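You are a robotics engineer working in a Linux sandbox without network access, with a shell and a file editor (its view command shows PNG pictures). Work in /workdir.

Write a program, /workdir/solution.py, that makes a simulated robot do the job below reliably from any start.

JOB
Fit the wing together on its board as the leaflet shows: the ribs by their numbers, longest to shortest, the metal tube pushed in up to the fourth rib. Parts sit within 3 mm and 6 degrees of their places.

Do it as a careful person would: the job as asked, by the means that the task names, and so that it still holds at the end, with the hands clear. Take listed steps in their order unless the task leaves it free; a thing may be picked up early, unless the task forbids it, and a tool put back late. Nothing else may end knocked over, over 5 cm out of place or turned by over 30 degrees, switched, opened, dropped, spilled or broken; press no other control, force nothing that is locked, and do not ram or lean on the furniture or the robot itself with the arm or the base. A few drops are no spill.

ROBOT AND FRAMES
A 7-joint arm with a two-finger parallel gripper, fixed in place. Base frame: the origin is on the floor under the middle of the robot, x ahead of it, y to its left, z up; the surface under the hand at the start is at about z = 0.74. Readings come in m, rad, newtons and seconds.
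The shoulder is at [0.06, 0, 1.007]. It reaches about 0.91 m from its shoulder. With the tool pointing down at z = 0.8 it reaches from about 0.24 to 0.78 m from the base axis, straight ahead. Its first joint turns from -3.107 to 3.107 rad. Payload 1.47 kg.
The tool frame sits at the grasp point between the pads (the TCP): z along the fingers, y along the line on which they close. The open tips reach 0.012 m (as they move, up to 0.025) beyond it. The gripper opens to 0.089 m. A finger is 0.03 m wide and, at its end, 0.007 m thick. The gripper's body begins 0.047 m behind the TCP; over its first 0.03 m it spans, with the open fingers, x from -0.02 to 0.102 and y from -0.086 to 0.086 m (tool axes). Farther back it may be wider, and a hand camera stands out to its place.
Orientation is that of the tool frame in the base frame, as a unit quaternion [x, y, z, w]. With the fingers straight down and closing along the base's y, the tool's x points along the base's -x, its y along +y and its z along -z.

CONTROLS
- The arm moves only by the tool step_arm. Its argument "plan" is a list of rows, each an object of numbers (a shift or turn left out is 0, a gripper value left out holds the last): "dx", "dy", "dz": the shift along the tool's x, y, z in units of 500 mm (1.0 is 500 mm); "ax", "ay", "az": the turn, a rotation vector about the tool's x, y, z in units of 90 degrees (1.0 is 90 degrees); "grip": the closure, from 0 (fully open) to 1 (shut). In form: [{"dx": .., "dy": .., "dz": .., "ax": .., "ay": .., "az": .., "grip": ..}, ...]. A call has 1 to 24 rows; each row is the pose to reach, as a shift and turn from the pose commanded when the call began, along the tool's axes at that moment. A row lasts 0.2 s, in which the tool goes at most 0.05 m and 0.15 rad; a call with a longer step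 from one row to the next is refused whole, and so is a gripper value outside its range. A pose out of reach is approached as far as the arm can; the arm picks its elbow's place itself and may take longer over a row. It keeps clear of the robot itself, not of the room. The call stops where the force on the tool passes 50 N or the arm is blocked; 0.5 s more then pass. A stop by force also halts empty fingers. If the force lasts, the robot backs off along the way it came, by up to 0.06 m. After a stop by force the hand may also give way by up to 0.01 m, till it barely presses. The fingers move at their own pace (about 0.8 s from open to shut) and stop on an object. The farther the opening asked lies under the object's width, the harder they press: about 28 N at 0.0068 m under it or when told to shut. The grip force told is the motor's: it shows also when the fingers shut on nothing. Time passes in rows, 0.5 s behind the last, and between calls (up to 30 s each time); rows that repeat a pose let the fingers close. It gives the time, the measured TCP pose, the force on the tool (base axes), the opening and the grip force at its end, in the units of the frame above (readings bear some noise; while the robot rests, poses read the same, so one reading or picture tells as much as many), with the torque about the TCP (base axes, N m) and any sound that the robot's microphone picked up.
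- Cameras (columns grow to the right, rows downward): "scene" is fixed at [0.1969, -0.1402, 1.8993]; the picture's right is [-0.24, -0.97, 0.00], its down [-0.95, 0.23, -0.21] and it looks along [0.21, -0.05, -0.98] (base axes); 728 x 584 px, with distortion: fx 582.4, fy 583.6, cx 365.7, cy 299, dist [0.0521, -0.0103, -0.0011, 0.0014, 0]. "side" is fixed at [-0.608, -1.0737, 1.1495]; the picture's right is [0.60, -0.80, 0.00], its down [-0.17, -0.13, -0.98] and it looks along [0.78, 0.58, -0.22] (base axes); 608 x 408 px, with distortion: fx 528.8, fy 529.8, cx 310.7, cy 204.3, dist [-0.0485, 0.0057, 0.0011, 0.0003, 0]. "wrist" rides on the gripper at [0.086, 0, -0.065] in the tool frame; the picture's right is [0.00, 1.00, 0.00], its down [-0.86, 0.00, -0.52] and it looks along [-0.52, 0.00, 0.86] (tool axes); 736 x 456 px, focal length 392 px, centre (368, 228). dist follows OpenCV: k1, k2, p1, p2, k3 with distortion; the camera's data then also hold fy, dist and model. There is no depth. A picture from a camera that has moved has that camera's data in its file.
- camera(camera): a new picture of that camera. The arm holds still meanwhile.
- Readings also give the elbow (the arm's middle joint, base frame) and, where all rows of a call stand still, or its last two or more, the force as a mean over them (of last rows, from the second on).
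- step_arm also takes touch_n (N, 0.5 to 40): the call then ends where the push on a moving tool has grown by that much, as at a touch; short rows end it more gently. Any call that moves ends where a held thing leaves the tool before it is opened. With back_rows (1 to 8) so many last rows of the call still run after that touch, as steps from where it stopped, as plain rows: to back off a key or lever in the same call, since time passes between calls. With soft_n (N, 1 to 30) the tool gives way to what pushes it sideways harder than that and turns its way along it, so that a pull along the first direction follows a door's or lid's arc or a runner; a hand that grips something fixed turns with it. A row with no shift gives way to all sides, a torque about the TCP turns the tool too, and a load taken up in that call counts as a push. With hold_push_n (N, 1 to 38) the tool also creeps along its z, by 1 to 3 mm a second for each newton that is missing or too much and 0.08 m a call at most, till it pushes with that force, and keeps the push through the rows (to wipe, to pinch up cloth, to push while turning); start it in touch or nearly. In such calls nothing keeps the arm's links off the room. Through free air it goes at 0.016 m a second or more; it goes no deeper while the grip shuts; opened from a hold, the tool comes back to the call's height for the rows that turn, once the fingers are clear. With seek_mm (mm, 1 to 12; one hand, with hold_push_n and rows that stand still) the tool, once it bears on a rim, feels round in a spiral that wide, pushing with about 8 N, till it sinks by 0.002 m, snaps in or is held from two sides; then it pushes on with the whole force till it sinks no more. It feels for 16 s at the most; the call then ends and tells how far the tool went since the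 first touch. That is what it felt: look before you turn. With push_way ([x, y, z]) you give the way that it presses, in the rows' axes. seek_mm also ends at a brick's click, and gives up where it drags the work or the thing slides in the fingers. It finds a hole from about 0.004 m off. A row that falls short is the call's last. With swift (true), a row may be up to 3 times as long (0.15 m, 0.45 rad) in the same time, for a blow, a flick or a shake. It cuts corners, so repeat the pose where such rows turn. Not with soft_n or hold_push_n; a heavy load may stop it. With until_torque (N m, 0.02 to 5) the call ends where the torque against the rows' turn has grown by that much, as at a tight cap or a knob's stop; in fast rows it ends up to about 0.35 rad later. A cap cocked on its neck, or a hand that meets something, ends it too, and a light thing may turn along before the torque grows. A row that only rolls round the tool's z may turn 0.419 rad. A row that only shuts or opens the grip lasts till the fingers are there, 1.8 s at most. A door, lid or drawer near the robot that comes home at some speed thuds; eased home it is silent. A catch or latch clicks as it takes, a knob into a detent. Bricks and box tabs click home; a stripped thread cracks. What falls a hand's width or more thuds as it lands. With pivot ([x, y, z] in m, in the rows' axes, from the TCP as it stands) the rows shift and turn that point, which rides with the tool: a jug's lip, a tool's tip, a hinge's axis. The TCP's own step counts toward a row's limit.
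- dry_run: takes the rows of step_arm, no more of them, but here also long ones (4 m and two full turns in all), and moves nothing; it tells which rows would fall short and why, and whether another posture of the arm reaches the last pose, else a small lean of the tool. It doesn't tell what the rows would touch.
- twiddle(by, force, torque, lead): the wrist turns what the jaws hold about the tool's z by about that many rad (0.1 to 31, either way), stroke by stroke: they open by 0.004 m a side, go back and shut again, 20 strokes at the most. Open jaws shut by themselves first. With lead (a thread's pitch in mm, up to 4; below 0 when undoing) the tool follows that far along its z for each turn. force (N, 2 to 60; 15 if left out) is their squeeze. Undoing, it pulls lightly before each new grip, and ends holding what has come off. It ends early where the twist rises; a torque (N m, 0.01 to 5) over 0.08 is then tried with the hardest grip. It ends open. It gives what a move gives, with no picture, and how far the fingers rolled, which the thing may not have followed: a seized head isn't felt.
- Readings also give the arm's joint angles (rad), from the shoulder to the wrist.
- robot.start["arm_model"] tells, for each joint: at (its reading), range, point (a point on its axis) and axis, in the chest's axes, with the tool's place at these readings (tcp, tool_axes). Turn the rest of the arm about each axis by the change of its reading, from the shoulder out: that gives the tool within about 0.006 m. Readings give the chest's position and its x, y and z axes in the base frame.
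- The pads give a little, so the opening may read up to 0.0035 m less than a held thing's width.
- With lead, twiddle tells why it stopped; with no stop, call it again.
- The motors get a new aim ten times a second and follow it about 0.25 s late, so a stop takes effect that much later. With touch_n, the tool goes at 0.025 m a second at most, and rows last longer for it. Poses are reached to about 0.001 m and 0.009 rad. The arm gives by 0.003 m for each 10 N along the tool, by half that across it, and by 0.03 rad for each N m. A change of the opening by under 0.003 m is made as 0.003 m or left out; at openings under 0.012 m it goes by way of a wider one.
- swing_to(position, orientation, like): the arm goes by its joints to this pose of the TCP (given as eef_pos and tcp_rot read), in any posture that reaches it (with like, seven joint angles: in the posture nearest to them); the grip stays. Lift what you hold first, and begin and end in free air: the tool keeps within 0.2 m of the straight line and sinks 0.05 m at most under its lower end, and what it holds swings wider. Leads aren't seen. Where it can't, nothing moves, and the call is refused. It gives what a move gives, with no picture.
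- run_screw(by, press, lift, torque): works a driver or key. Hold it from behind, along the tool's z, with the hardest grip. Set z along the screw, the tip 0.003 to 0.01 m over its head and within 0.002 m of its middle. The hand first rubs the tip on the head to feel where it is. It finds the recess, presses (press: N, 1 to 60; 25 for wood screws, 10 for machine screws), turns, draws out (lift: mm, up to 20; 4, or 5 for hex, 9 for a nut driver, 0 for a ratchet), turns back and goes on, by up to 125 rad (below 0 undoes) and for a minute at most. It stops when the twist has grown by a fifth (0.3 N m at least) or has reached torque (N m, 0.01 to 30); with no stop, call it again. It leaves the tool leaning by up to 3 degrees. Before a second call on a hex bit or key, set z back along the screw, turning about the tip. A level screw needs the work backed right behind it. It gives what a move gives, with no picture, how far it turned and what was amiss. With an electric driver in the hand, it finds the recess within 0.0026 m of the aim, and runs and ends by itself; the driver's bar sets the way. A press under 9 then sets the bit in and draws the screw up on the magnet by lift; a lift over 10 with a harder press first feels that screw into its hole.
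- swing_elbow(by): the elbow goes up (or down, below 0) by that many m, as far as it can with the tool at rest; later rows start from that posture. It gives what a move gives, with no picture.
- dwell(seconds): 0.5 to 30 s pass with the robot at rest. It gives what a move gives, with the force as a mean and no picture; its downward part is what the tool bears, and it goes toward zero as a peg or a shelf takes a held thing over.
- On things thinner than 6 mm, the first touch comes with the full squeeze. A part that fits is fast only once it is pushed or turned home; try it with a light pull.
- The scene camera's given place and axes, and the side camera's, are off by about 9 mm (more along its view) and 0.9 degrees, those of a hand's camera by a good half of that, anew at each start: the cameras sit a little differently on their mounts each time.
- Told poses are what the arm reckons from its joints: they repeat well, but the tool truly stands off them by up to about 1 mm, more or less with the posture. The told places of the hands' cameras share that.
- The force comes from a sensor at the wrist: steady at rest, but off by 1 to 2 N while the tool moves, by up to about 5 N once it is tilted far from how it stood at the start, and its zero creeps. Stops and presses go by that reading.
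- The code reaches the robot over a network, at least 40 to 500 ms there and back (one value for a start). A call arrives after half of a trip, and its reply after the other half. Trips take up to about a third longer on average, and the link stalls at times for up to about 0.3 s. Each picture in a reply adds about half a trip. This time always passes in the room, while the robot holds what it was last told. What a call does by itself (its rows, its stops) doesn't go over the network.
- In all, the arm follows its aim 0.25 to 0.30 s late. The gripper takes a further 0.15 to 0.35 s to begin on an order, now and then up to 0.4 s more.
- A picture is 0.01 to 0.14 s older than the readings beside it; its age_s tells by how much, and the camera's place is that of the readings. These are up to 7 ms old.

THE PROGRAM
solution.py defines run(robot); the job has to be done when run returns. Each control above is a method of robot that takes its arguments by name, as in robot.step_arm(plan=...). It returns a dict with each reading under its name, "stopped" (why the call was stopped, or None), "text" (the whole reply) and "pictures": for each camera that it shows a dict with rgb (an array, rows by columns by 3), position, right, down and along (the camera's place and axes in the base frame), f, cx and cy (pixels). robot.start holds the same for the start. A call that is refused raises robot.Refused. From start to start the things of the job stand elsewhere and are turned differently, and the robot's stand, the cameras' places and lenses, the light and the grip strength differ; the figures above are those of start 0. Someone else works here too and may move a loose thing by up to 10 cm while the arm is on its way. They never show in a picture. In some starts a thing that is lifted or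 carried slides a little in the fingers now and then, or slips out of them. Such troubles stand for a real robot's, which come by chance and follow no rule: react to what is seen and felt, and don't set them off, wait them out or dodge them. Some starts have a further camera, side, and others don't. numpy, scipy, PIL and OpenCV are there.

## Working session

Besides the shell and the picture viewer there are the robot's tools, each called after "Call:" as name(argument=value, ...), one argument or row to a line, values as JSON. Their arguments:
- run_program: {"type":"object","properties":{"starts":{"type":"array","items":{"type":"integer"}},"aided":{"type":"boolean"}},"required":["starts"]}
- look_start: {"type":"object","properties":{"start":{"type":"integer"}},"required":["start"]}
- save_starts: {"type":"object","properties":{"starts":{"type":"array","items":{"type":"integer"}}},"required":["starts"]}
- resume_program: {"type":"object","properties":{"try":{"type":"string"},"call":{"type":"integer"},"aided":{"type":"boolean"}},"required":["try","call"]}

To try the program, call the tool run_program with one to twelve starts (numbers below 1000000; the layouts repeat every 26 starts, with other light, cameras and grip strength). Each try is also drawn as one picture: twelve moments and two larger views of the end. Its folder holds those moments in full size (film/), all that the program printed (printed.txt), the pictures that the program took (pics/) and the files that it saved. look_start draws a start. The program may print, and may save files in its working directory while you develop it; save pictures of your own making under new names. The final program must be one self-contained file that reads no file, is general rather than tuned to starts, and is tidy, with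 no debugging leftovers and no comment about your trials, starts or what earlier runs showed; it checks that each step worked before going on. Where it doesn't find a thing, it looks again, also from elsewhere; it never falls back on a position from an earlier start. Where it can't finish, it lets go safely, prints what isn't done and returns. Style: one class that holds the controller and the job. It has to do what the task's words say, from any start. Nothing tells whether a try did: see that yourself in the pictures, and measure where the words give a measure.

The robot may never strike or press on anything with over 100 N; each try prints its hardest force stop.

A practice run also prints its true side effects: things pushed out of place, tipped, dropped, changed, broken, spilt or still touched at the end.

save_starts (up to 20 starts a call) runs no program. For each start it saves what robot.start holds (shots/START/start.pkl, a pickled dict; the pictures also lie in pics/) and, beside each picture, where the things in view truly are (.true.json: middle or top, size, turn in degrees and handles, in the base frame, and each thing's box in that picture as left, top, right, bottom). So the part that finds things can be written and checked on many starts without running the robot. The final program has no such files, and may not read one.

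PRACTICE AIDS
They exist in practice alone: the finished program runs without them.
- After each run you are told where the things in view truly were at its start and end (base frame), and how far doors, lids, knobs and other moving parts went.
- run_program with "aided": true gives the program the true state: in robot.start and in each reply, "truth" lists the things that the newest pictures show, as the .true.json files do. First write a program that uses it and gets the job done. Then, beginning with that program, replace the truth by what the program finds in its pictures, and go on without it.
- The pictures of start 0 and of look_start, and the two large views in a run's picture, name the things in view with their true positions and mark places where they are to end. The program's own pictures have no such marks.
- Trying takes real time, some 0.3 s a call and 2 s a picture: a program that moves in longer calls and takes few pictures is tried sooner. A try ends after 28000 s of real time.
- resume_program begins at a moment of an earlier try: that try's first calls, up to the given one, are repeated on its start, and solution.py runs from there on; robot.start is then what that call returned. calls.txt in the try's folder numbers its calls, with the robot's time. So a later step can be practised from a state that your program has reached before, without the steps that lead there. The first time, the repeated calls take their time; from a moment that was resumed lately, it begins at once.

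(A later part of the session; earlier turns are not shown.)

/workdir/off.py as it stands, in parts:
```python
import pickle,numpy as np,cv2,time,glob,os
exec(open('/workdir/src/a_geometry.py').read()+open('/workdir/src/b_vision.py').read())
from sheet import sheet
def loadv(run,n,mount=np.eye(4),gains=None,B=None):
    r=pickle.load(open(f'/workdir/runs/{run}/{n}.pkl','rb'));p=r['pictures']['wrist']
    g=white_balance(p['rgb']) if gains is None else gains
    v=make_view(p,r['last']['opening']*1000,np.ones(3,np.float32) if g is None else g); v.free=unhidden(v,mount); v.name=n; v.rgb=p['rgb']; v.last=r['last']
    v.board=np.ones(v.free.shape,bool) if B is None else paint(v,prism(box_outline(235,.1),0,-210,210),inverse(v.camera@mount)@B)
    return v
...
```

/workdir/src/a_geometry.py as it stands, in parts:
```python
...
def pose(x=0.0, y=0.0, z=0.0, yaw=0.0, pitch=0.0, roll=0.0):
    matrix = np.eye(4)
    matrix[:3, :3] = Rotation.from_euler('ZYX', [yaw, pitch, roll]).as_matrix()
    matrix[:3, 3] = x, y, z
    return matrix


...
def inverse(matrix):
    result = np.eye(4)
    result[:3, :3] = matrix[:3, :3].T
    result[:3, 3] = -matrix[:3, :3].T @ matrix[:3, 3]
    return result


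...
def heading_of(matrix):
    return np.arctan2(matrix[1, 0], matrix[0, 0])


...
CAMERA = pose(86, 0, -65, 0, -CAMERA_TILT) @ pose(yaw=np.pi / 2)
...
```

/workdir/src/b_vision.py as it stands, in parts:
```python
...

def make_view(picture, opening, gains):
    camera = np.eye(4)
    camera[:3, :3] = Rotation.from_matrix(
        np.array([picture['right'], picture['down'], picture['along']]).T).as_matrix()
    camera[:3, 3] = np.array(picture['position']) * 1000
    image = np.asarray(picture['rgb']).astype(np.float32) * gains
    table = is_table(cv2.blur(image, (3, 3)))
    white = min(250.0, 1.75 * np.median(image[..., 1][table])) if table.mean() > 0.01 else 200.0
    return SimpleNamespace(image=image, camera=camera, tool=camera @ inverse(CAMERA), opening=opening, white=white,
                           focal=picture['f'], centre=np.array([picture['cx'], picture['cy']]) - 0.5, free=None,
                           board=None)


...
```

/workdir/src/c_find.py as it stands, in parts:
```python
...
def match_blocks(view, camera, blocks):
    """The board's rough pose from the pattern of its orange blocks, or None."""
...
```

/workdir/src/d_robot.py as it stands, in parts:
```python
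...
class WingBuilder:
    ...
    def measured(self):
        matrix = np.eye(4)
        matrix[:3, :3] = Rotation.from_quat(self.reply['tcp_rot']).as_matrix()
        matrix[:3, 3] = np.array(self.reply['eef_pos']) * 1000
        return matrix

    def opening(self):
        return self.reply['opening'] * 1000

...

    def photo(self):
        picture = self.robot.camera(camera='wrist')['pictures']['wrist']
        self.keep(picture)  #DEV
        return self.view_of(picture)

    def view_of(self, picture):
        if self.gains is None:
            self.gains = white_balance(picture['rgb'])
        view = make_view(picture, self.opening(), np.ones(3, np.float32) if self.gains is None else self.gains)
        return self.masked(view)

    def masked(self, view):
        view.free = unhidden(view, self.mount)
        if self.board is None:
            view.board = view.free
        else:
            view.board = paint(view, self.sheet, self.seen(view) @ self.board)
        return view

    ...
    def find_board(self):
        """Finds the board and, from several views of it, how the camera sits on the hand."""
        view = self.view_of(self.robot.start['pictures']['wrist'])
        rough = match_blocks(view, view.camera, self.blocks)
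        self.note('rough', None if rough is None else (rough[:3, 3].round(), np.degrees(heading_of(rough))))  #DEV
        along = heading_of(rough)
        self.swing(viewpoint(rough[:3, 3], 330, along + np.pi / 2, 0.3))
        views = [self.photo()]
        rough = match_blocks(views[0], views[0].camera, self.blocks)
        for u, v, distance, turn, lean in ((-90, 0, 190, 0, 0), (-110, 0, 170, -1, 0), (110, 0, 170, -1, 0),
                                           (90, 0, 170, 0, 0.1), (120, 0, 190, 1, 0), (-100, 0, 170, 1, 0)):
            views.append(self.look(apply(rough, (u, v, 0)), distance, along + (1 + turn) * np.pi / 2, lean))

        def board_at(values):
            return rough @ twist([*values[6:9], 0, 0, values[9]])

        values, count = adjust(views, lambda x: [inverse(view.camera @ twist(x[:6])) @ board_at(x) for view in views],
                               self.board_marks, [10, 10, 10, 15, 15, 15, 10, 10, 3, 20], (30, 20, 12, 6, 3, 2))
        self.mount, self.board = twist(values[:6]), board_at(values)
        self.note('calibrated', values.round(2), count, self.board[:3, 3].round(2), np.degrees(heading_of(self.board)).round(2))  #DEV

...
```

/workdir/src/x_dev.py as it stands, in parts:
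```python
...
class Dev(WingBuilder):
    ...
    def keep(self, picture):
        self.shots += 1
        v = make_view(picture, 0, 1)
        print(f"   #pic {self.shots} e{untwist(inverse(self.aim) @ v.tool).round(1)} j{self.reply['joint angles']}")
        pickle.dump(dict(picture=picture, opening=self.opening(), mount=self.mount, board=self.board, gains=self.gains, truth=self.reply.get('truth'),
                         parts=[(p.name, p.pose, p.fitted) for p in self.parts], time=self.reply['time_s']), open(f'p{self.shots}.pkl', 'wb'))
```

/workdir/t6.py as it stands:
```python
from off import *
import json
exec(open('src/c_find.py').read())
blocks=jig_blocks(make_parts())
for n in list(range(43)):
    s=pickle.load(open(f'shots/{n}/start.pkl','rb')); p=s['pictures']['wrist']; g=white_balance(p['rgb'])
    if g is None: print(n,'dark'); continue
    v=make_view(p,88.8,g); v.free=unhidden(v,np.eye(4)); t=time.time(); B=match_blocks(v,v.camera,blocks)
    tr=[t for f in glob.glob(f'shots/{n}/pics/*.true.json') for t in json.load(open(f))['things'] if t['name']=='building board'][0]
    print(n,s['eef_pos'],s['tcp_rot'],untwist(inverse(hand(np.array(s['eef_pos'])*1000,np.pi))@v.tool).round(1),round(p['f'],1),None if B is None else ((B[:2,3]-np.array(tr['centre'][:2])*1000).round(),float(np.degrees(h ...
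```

```bash
cd /workdir && python - <<'E'
s=open('src/b_vision.py').read()
a=s.index('def make_view'); b=s.index("    image = np.asarray(picture['rgb'])")
s=s[:a]+'''def make_view(picture, position, opening, gains):
    """A picture with the tool's pose; the picture's axes tell the tool's turn more finely than the readings."""
    axes = Rotation.from_matrix(np.array([picture['right'], picture['down'], picture['along']]).T).as_matrix()
    tool = pose(*position)
    tool[:3, :3] = axes @ CAMERA[:3, :3].T
'''+s[b:]
s=s.replace("camera=camera, tool=camera @ inverse(CAMERA)","camera=tool @ CAMERA, tool=tool")
open('src/b_vision.py','w').write(s)
s=open('src/d_robot.py').read()
s=s.replace("""        view = make_view(picture, self.opening(), np.ones(3, np.float32) if self.gains is None else self.gains)
        return self.masked(view)""","""        gains = np.ones(3, np.float32) if self.gains is None else self.gains
        return self.masked(make_view(picture, self.measured()[:3, 3], self.opening(), gains))""")
s=s.replace("""    def photo(self):
""","""    def photo(self):
        self.reply = self.robot.dwell(seconds=0.5)
""")
s=s.replace("""        rough = match_blocks(view, view.camera, self.blocks)
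""","""        rough = match_blocks(view, view.camera, self.blocks)
        if rough is None:
            rough = pose(400, 0, 760, -np.pi / 2)
""")
open('src/d_robot.py','w').write(s)
s=open('src/x_dev.py').read()
s=s.replace("make_view(picture, 0, 1)","make_view(picture, self.measured()[:3, 3], 0, 1)").replace("dict(picture=picture,","dict(picture=picture, position=self.measured()[:3, 3], aim=self.aim,")
open('src/x_dev.py','w').write(s)
s=open('off.py').read()
s=s.replace("make_view(p,r['last']","make_view(p,np.array(r['last']['eef_pos'])*1000,r['last']")
open('off.py','w').write(s)
s=open('t6.py').read()
s=s.replace("make_view(p,88.8,g)","make_view(p,np.array(s['eef_pos'])*1000,88.8,g)")
a=s.index("    tr=");s=s[:a]+"    print(n,s['eef_pos'],None if B is None else (B[:2,3].round(),float(np.degrees(heading_of(B)).round())),round(time.time()-t,1))\n"
open('t6.py','w').write(s)
E
python t1.py | grep start; python t6.py
cat src/a_geometry.py src/b_vision.py src/c_find.py src/d_robot.py src/x_dev.py src/y_phys.py > solution.py
```

```text
007_start0 blocks [  0.9   -3.9   -1.53  -2.15  -3.51 -13.08  -0.29  -0.18   0.09  -0.26] 5237 0.7
007_start0 both [  0.86  -3.96  -1.59  -2.45  -3.25 -13.38  -0.23  -0.16   0.09  -0.06] 12074 1.2
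007_start0 lines [  0.84  -3.99  -1.64  -2.57  -3.06 -13.46  -0.19  -0.13   0.11   0.06] 6828 0.5
006_start11 blocks [  2.21  -4.6  -12.03   6.24  -5.22   6.76   0.18   0.1   -0.31  -0.63] 4982 0.6
006_start11 both [  2.19  -4.62 -12.2    6.15  -5.14   6.89   0.22   0.13  -0.27  -0.74] 11866 1.0
006_start11 lines [  2.14  -4.62 -12.38   6.04  -4.93   7.03   0.25   0.14  -0.16  -0.84] 6896 0.4
0 [0.4606, -0.0461, 1.0061] (array([ 428., -147.]), -90.0) 0.9
1 [0.3723, -0.2753, 1.0768] (array([423.,   8.]), -90.0) 0.3
2 [-0.0274, 0.4213, 0.9929] (array([382., 369.]), -45.0) 0.7
3 [0.4321, 0.314, 1.0196] (array([371., 374.]), -45.0) 0.5
4 [-0.0009, 0.5206, 1.0524] (array([406., 332.]), -45.0) 0.6
5 [0.1323, 0.3436, 1.0237] (array([469., 341.]), -45.0) 2.5
6 [0.3911, -0.3113, 1.0225] (array([422.,   2.]), -90.0) 0.2
7 [0.4098, 0.3424, 1.0756] (array([333., 330.]), -45.0) 0.2
8 [0.0725, 0.474, 0.9924] (array([332., 332.]), -45.0) 1.3
9 [0.3773, 0.1049, 1.0887] (array([338., 416.]), -45.0) 0.2
10 [0.4603, -0.0511, 1.0469] (array([ 426., -152.]), -90.0) 0.8
11 [0.4554, -0.0838, 1.0463] (array([435., -53.]), -90.0) 0.7
12 [0.442, -0.1374, 1.0021] (array([ 431., -102.]), -90.0) 1.3
13 [0.401, 0.2305, 1.0386] (array([435., 301.]), -44.0) 0.6
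14 [0.4082, -0.2064, 1.0276] (array([427.,  45.]), -90.0) 0.2
15 [0.2778, -0.3392, 1.0365] (array([422., -94.]), -90.0) 0.3
16 [0.4684, -0.045, 1.0795] (array([412., 266.]), -45.0) 0.2
17 [0.4408, -0.1426, 1.045] (array([426.,   2.]), -90.0) 0.9
18 [0.2804, 0.372, 1.072] (array([422.,  55.]), -90.0) 0.7
19 [0.3774, -0.1049, 1.0779] (array([432., -55.]), -90.0) 0.9
20 [0.0622, 0.4042, 0.9974] (array([381., 374.]), -45.0) 0.9
21 [0.1229, 0.4948, 1.0177] (array([433., 291.]), -45.0) 0.1
22 [0.457, 0.0753, 1.0091] (array([409., 261.]), -45.0) 0.2
23 [0.1013, 0.407, 1.0149] (array([404., 340.]), -45.0) 1.6
24 [0.4555, 0.0817, 1.008] (array([426.,   0.]), -90.0) 0.4
25 dark
26 [0.4039, -0.2261, 1.0841] (array([ 417., -153.]), -90.0) 0.9
27 [0.2857, 0.3077, 1.0144] (array([423.,  -0.]), -90.0) 1.9
28 [0.3918, 0.2455, 1.0689] (array([365., 369.]), -45.0) 0.2
29 [0.1416, 0.4265, 1.0744] (array([372., 374.]), -45.0) 0.8
30 [0.2479, 0.3775, 1.025] (array([409., 336.]), -45.0) 0.4
31 [0.3811, 0.262, 1.0739] (array([479., 342.]), -45.0) 0.5
32 [0.382, 0.3729, 1.0596] (array([422.,  -0.]), -90.0) 0.1
33 [0.4513, 0.1951, 1.0575] (array([332., 334.]), -45.0) 0.9
34 [0.4317, 0.1724, 1.0084] (array([336., 332.]), -45.0) 0.1
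35 [0.1554, 0.4341, 1.0401] (array([333., 407.]), -45.0) 0.7
36 [0.3661, -0.2012, 1.0768] (array([ 428., -147.]), -90.0) 0.8
37 [0.4163, -0.2017, 1.0524] (array([425., -41.]), -90.0) 0.8
38 [0.4485, 0.2901, 1.0304] (array([420., -94.]), -90.0) 0.2
39 [0.4191, 0.3312, 1.0256] (array([442., 305.]), -45.0) 0.2
40 dark
41 [0.4317, 0.3141, 1.0491] (array([427., -96.]), -90.0) 0.1
42 [0.4505, 0.2876, 1.0044] (array([404., 268.]), -45.0) 0.5
```

Call:
run_program(
  starts=[11],
  aided=true,
)

```text
start 11: the program ran to its end; ended at 550 s after 408 calls; force stops 0; side effects: none; picture: runs/009_start11/film.png
truly, at the start (base frame, m): main spar middle [0.421, -0.297, 0.759], turned -1.0 degrees; rear spar middle [0.421, -0.329, 0.758], turned -1.0 degrees; leading edge middle [0.419, -0.392, 0.759], turned -1.0 degrees; trailing edge middle [0.418, -0.432, 0.756], turned -1.0 degrees; carbon spar middle [0.419, -0.36, 0.756], turned -1.0 degrees; joiner tube middle [0.418, -0.473, 0.756], turned -1.0 degrees; plywood rib middle [0.487, 0.345, 0.757], turned -97.0 degrees; plywood rib middle [0.477, 0.267, 0.757], turned -97.0 degrees; plywood rib middle [0.494, 0.396, 0.756], turned -97.0 degrees; plywood rib middle [0.471, 0.216, 0.756], turned -97.0 degrees; plywood rib middle [0.484, 0.319, 0.756], turned -97.0 degrees; plywood rib middle [0.491, 0.371, 0.755], turned -97.0 degrees; plywood rib middle [0.474, 0.242, 0.755], turned -97.0 degrees; plywood rib middle [0.481, 0.293, 0.754], turned -97.0 degrees; wing tip block middle [0.343, 0.327, 0.748], turned -8.0 degrees; building board middle [0.425, -0.05, 0.753], turned -90.0 degrees
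truly, at the end (base frame, m): main spar middle [0.465, -0.047, 0.767], turned -90.0 degrees; rear spar middle [0.397, -0.047, 0.766], turned -87.0 degrees; leading edge middle [0.508, -0.045, 0.767], turned -92.0 degrees; trailing edge middle [0.419, -0.442, 0.756], turned -1.0 degrees; carbon spar middle [0.485, -0.046, 0.777], turned -90.0 degrees; joiner tube middle [0.438, 0.063, 0.772], turned -89.0 degrees; plywood rib middle [0.429, 0.108, 0.773], turned -90.0 degrees; plywood rib middle [0.431, 0.064, 0.773], turned -90.0 degrees; plywood rib middle [0.433, 0.02, 0.772], turned -90.0 degrees; plywood rib middle [0.434, -0.024, 0.772], turned -90.0 degrees; plywood rib middle [0.435, -0.068, 0.772], turned -90.0 degrees; plywood rib middle [0.436, -0.112, 0.771], turned -90.0 degrees; plywood rib middle [0.438, -0.156, 0.771], turned -90.0 degrees; plywood rib middle [0.439, -0.2, 0.77], turned -90.0 degrees; wing tip block middle [0.439, -0.217, 0.768], turned -90.0 degrees; building board middle [0.425, -0.05, 0.753], turned -90.0 degrees
.08, -0.01] o7.7 g28.5  
   ~509.3 at [436.9 190.1 792.7] h-89 e[ 0.2 -0.6 -0.1 -4.   0.  -0.5] F[-0.4, -0.6, -0.4] M[0.08, -0.06, -0.02] o7.7 g28.1 {'touch_n': 4} 
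   ~514.8 at [436.8 142.5 792.7] h-89 e[-0.2 -0.5  0.  -4.   0.   2.3] F[-0.6, -0.5, -0.5] M[0.09, -0.08, -0.03] o7.7 g27.5 {'touch_n': 4} 
   ~516.6 at [436.8 130.7 792.7] h-89 e[-0.2 -0.5  0.1 -4.   0.  -0.5] F[-0.5, -0.6, -0.5] M[0.08, -0.08, -0.01] o7.7 g28.0 {'touch_n': 4} 
[517] POKE 0 0 [-58.2  -1.3   0.1] [-0.5 -0.6 -0.5]
   #pic 88 e[-0.4 -0.5  0.1 -2.5 -1.7 -0.5] j[-0.375, 0.129, 0.695, 2.503, -0.161, 0.545, 2.009]
   ~519.1 at [436.8 130.7 792.7] h-89 e[-0.4 -0.5  0.1 -4.   0.  -0.5] F[-0.6, -0.6, -0.4] M[0.08, -0.09, 0.0] o17.5 g0.1  mean force: [-0.52, -0.67, -0.42]
   ~520.6 at [436.4 162.7 792.7] h-89 e[-0.4  0.2 -0.2 -1.2  0.  -0.5] F[-0.8, -0.8, -0.1] M[0.12, -0.13, -0.01] o17.5 g0.1  
   ~522.0 at [436.4 162.7 792.7] h-89 e[-0.4  0.3 -0.1 -1.2  0.  -0.5] F[-0.5, -0.8, -0.3] M[0.11, -0.08, -0.01] o7.7 g28.1  mean force: [-0.52, -0.87, -0.23]
   ~527.4 at [436.8 129.7 792.7] h-89 e[-2.8 -0.2 -0.8 -1.2  0.  -0.5] F[-0.3, 0.0, 0.1] M[0.11, -0.07, 0.01] o7.7 g28.1 {'touch_n': 4} stopped in row 22: the force on the tool changed by as much as was asked; the commanded pose now lies on the row's line, as far along as the tool got
   ~528.6 at [436.8 132.5 792.7] h-89 e[ 0.1  0.1  0.3 -4.   0.  -0.5] F[-0.3, -0.7, -0.3] M[0.09, -0.04, -0.01] o17.5 g0.1  mean force: [-0.32, -0.56, -0.15]
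   ~530.3 at [436.8 132.5 862.7] h-89 e[ 0.6 -0.3  0.1 -1.2  0.  -0.5] F[-0.8, -0.9, -0.4] M[0.12, -0.11, -0.01] o17.5 g0.1  
   #pic 89 e[ 0.1 -0.4  0.  -2.2 -1.9 -0.9] j[-0.429, -0.103, 0.764, 2.45, 0.103, 0.766, 1.815]
   ~536.2 at [434.3 -50.4 964.7] h-0 e[ 0.1  0.1  0.5  0.5 -2.9 -2.8] F[-0.4, -0.8, -0.5] M[0.09, -0.08, 0.02] o88.3 g0.0  
   #pic 90 e[ 0.1  0.2  0.5  1.3 -3.  -0.1] j[-0.197, -0.52, 0.042, 2.627, 0.098, 0.744, -0.22]
   ~541.2 at [435.2  81.5 841.6] h90 e[-0.3 -0.3  0.3  1.4 -4.2  2. ] F[-0.3, -0.6, -0.3] M[0.07, -0.05, -0.01] o88.3 g0.0  
   #pic 91 e[-0.5 -0.3 -0.  -0.6 -2.3  3.7] j[0.206, -0.077, 0.009, 2.527, -0.003, 0.691, -1.349]
   ~548.0 at [ 435.  -182.2  850. ] h-90 e[ 0.8  0.2 -0.2 -1.4 -1.4  2. ] F[-0.2, -0.6, -0.4] M[0.08, -0.04, -0.01] o88.3 g0.1  
   ~548.8 at [ 435.  -182.2  841.6] h-90 e[ 0.2  0.4  0.2 -1.4 -1.4  2. ] F[-0.4, -0.7, -0.4] M[0.08, -0.06, -0.01] o88.3 g0.1  
   #pic 92 e[ 0.2  0.2 -0.2 -0.4 -3.   1.2] j[-0.258, 0.024, -0.194, 2.41, 0.009, 0.709, 1.114]
```

```bash
cd /workdir && egrep "^\[|stopped|reach" runs/009_start11/printed.txt | grep -v truth | cut -c1-200 | sed 's/the force on the tool changed by as much.*//' | head -150
```

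```text
[0] rough (array([435., -53., 760.]), np.float64(-90.00000000000001))
[31] calibrated [  2.39  -3.98 -13.37   6.46  -5.81   6.87   3.8    5.54   1.04  -0.82] 6199 [425.11 -50.34 761.04] -90.05
[31] ===== main spar
[37] fit main spar [-0.81 -0.21  0.3   0.05 -0.14  3.7 ] 279
[44] fit main spar [ 0.44 -0.28  0.   -0.   -0.    0.28] 137
[51] fit main spar [-0.02  0.33  0.   -0.   -0.    1.16] 35
[56] board [ 0.08  0.08 -0.09 -0.09  0.42  0.38] 408
[56] fit main spar [-0.36  0.37 -0.    0.    0.    1.33] 69
   ~60.3 at [465.2 -45.5 786.1] h-90 e[-0.2 -0.2 -2.4  3.   0.6 -0.3] F[0.1, 0.2, 0.2] M[-0.04, 0.03, 0.0] o4.1 g25.7 {'touch_n': 5} stopped in row 13: 
[60] PLACED [-0.2 -0.2 -0.4  3.   0.6 -0.3] [0.1 0.2 0.2]
[65] board [-0.15  0.04 -0.2  -0.08  0.57  0.02] 546
[65] fit main spar [-0.44  0.25  0.06  0.04 -0.   -0.04] 109
[65] ===== rear spar
[75] fit rear spar [-1.34 -0.12  0.24  0.03 -0.04  3.64] 272
[82] fit rear spar [ 0.71 -0.58  0.   -0.    0.    0.68] 171
[89] fit rear spar [ 0.74 -0.47  0.   -0.   -0.    0.44] 51
[94] board [ 0.07  0.07 -0.02  0.19  0.25  0.53] 323
[94] fit rear spar [ 0.1  -0.43 -0.    0.    0.    0.58] 69
   ~98.3 at [397.6 -45.3 786.2] h-87 e[-0.2  0.3 -2.4  1.3  0.9 -1.8] F[0.1, 0.2, 0.3] M[-0.03, 0.01, -0.01] o4.1 g25.6 {'touch_n': 5} stopped in row 13: 
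[98] PLACED [-0.2  0.3 -0.4  1.3  0.9 -1.8] [0.1 0.2 0.3]
[103] board [-0.1  -0.04  0.11  0.19  0.38  0.47] 427
[103] fit rear spar [-0.02 -0.02  0.12 -0.03  0.01  1.23] 115
[103] ===== leading edge
[113] fit leading edge [-0.04  0.3  -0.21 -0.07 -0.01  3.8 ] 246
[121] fit leading edge [-0.    0.   -0.   -0.    0.    1.11] 153
[127] fit leading edge [ 0.   -0.26  0.    0.   -0.    0.27] 50
[133] board [-0.07 -0.1   0.08 -0.05  0.35 -0.22] 206
[133] fit leading edge [ 0.   -0.24  0.    0.   -0.    0.41] 54
[137] PLACED [ 0.3 -0.2  0.7  0.8  0.3  0.5] [-1.  -0.3  3.5]
[142] board [0.05 0.16 0.   0.04 0.36 0.59] 353
[142] fit leading edge [  0.01   0.74   0.32   0.04   0.02 -13.45] 28
[142] ===== trailing edge
[152] fit trailing edge [ 0.72  0.57 -0.02  0.16 -0.02  3.62] 273
[159] fit trailing edge [ 0.   -0.28  0.   -0.   -0.    0.63] 155
[165] fit trailing edge [0. 0. 0. 0. 0. 0.] 0
[171] board [-0.02  0.04  0.05  0.13  0.29  0.18] 229
[171] fit trailing edge [0. 0. 0. 0. 0. 0.] 0
[176] PLACED [-0.5  0.1  2.2  2.4  0.4  0.2] [-0.6  0.3 -0.3]
[181] board [-0.23  0.02  0.02 -0.03  0.36  0.05] 373
[181] fit trailing edge [0. 0. 0. 0. 0. 0.] 0
[181] ===== rib 1
[189] fit rib 1 [ 0.75 -0.13  0.   -0.    0.   -4.89] 84
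[196] fit rib 1 [-0.11 -0.31  0.   -0.    0.   -0.15] 24
[200] board [-0.21 -0.08 -0.    0.33  0.    0.97] 212
[200] fit rib 1 [-0.14 -0.37  0.   -0.   -0.    0.37] 57
   ~203.8 at [439.9 108.8 791. ] h0 e[ 0.2  0.2 -2.  -6.  -2.3  2.8] F[-0.6, 0.0, -0.2] M[-0.01, -0.07, -0.02] o4.1 g26.3 {'touch_n': 5} stopped in row 13: 
[204] PLACED [ 0.2  0.2  0.  -6.  -2.3  2.8] [-0.6  0.  -0.2]
[209] board [-0.25 -0.05 -0.02  0.34 -0.04  0.72] 230
[209] fit rib 1 [ 0.47 -0.16  0.4  -0.02  0.02 -2.18] 158
[209] ===== rib 2
[215] fit rib 2 [ 0.69  0.37  0.   -0.    0.   -4.09] 77
[221] fit rib 2 [ 0.   -0.32  0.   -0.   -0.   -0.61] 22
[225] board [-0.28  0.2   0.21  0.39  0.27  0.82] 223
[225] fit rib 2 [-0.03 -0.22 -0.    0.    0.   -2.22] 54
   ~229.7 at [438.4  64.9 791. ] h0 e[ 0.5  0.1 -1.7 -0.4 -0.3 -3.6] F[-0.6, 0.4, 0.2] M[-0.04, -0.1, -0.01] o4.1 g25.5 {'touch_n': 5} stopped in row 13: 
[230] PLACED [ 0.5  0.1  0.3 -0.4 -0.3 -3.6] [-0.6  0.4  0.2]
[235] board [ 0.03  0.14 -0.    0.4   0.13  1.15] 234
[235] fit rib 2 [-0.02  0.32  0.18 -0.09 -0.01  2.56] 147
[235] ===== rib 3
[241] fit rib 3 [ 0.2   0.16  0.   -0.    0.   -4.93] 92
[248] fit rib 3 [-0.21 -0.1   0.   -0.    0.   -0.11] 21
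[252] board [ 0.14 -0.13  0.14  0.12  0.56 -0.11] 250
[252] fit rib 3 [-0.22 -0.03  0.   -0.    0.   -1.58] 54
   ~256.7 at [436.4  20.5 790.6] h-0 e[ 0.3 -0.  -1.9  1.4 -0.1 -4.3] F[-0.6, 0.0, -0.3] M[-0.02, -0.12, -0.02] o4.1 g26.0 {'touch_n': 5} stopped in row 13: 
[257] PLACED [ 0.3 -0.   0.1  1.4 -0.1 -4.3] [-0.6  0.  -0.3]
[262] board [ 0.14 -0.1  -0.08  0.24  0.64  0.22] 311
[262] fit rib 3 [ 0.77 -0.18  0.31 -0.11  0.    2.99] 136
[262] ===== rib 4
[268] fit rib 4 [ 0.38 -0.25  0.   -0.    0.   -4.89] 82
[275] fit rib 4 [-0.24 -0.    0.   -0.    0.    3.05] 17
[278] board [0.07 0.04 0.02 0.1  0.48 0.32] 309
[278] fit rib 4 [-0.27 -0.03  0.   -0.    0.    3.17] 56
   ~283.3 at [435.5 -23.4 790.7] h-0 e[ 0.5  0.3 -1.8 -0.4  1.9  1.3] F[-0.7, -0.3, -0.3] M[0.02, -0.08, -0.01] o4.1 g25.8 {'touch_n': 5} stopped in row 13: 
[283] PLACED [ 0.5  0.3  0.2 -0.4  1.9  1.3] [-0.7 -0.3 -0.3]
[288] board [ 0.09  0.09 -0.07  0.22  0.39 -0.06] 389
[288] fit rib 4 [ 0.48 -0.5   0.14 -0.17 -0.02 -1.29] 141
[288] ===== rib 5
[295] fit rib 5 [ 0.48 -0.01  0.   -0.    0.   -4.05] 58
[302] fit rib 5 [-0.1   0.07  0.   -0.   -0.    0.25] 13
[307] board [-0.16  0.13 -0.02  0.17 -0.06  0.11] 351
[307] fit rib 5 [-0.11 -0.21  0.   -0.    0.    4.07] 50
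[312] PLACED [ 0.8 -0.1 -0.   4.1  1.8 -0.6] [-1.2 -0.6  3.4]
[317] board [-0.15 -0.28  0.11  0.09  0.09 -0.1 ] 403
[317] fit rib 5 [ 0.75  0.12 -0.1  -0.04 -0.02  0.05] 129
[317] ===== rib 6
[323] fit rib 6 [ 0.82  0.34  0.   -0.    0.   -2.49] 47
[330] fit rib 6 [-0.12  0.19  0.   -0.    0.    0.32] 6
[336] board [ 0.16  0.06  0.13  0.   -0.03 -0.58] 323
[336] fit rib 6 [-0.22 -0.15  0.   -0.    0.    6.52] 50
   ~341.0 at [ 436.8 -111.5  790.7] h-0 e[ 0.2  0.3 -2.  -1.9  1.9 -1.4] F[-1.0, -0.4, 0.2] M[0.04, -0.13, -0.02] o4.1 g26.2 {'touch_n': 5} stopped in row 13: 
[341] PLACED [ 0.2  0.3  0.  -1.9  1.9 -1.4] [-1.  -0.4  0.2]
[346] board [ 0.1  -0.05 -0.06  0.06  0.1  -0.34] 362
[346] fit rib 6 [ 0.45 -0.42  0.25 -0.01 -0.01  0.84] 138
[346] ===== rib 7
[353] fit rib 7 [ 0.49  0.44  0.   -0.    0.   -3.51] 41
[359] fit rib 7 [0.8  0.   0.   0.   0.   0.03] 2
[363] board [ 0.24  0.06 -0.04  0.11 -0.08 -0.23] 213
[363] fit rib 7 [-0.07  0.3   0.   -0.    0.    5.18] 46
   ~368.0 at [ 437.6 -155.6  790.4] h-0 e[-0.1  0.  -2.1  2.2  1.9 -2.6] F[-0.9, -0.2, 0.3] M[0.02, -0.12, -0.01] o4.1 g25.8 {'touch_n': 5} stopped in row 13: 
[368] PLACED [-0.1  0.  -0.1  2.2  1.9 -2.6] [-0.9 -0.2  0.3]
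[373] board [ 0.24  0.1  -0.05  0.06  0.02 -0.19] 229
[373] fit rib 7 [ 0.2  -0.33  0.37 -0.04 -0.01  2.26] 132
[373] ===== rib 8
[380] fit rib 8 [ 0.04 -0.15  0.   -0.    0.   -3.57] 45
[387] fit rib 8 [-0.24 -0.    0.    0.    0.    0.  ] 1
[392] board [-0.08  0.06  0.05  0.12 -0.08 -0.2 ] 127
[392] fit rib 8 [-0.06  0.36  0.   -0.    0.    2.54] 54
   ~397.5 at [ 439.1 -199.2  790.4] h0 e[-0.1  0.1 -2.  -1.8 -0.4  0.1] F[-0.9, -0.6, 0.1] M[0.08, -0.12, -0.01] o4.1 g25.8 {'touch_n': 5} stopped in row 13: 
[398] PLACED [-0.1  0.1 -0.  -1.8 -0.4  0.1] [-0.9 -0.6  0.1]
[402] board [-0.   -0.04 -0.03  0.13 -0.09 -0.09] 143
[402] fit rib 8 [ 0.12 -0.39  0.42  0.   -0.    2.69] 129
[402] ===== carbon spar
[409] fit carbon spar [-0.21  0.39 -0.02 -0.    0.01  5.16] 85
[416] fit carbon spar [ 0.   -0.05 -0.   -0.   -0.    1.48] 103
[423] fit carbon spar [ 0.    0.14  0.    0.   -0.   -1.54] 26
[428] board [-0.05  0.16  0.07 -0.02  0.19  0.59] 143
[428] fit carbon spar [ 0.    0.16  0.   -0.   -0.   -1.88] 41
   ~432.3 at [485.3 -45.8 798.4] h-90 e[-0.2 -0.2 -7.4 -1.4  3.6 -0.1] F[-0.6, -0.5, -0.6] M[0.07, -0.09, -0.01] o6.0 g27.2 {'touch_n': 5} stopped in row 11: 
[432] PLACED [-0.2 -0.2 -5.4 -1.4  3.6 -0.1] [-0.6 -0.5 -0.6]
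[437] board [ 0.15 -0.01  0.08 -0.01  0.3   1.07] 231
[437] fit carbon spar [ 0.    0.2  -0.03 -0.   -0.   -3.77] 32
[437] ===== tip block
[446] fit tip block [0.61 0.23 0.   0.   0.   3.36] 205
[453] fit tip block [-0.3   0.28  0.    0.    0.    0.69] 156
[458] board [ 0.3   0.22  0.13 -0.01 -0.06 -0.23] 81
[458] fit tip block [-0.3   0.3   0.    0.    0.    0.64] 138
[461] PLACED [ -0.2  -0.7 -10.5  -4.3  -3.1   1.3] [-0.7 -0.5 -0.5]
[473] PRESSED [ 0.8 -0.2  0.9 -0.  -2.   3.2] [-1.5 -0.1  2.7]
[475] board [-0.01 -0.18  0.08  0.02 -0.08 -0.4 ] 161
[475] fit tip block [ 0.51 -0.19  0.41  0.01  0.01 -2.54] 81
[475] ===== tube
[481] fit tube [ 0.12 -1.48 -0.31  0.    0.03 18.24] 34
[489] fit tube [  0.     0.98  -0.    -0.    -0.   -30.92] 35
[495] fit tube [ 1.14  0.75 -0.   -0.   -0.   -0.07] 26
[502] board [0. 0. 0. 0. 0. 0.] 0
[502] fit tube [ -0.     1.65   0.    -0.     0.   -12.28] 10
[517] POKE 0 0 [-58.2  -1.3   0.1] [-0.5 -0.6 -0.5]
   ~527.4 at [436.8 129.7 792.7] h-89 e[-2.8 -0.2 -0.8 -1.2  0.  -0.5] F[-0.3, 0.0, 0.1] M[0.11, -0.07, 0.01] o7.7 g28.1 {'touch_n': 4} stopped in row 22: 
```

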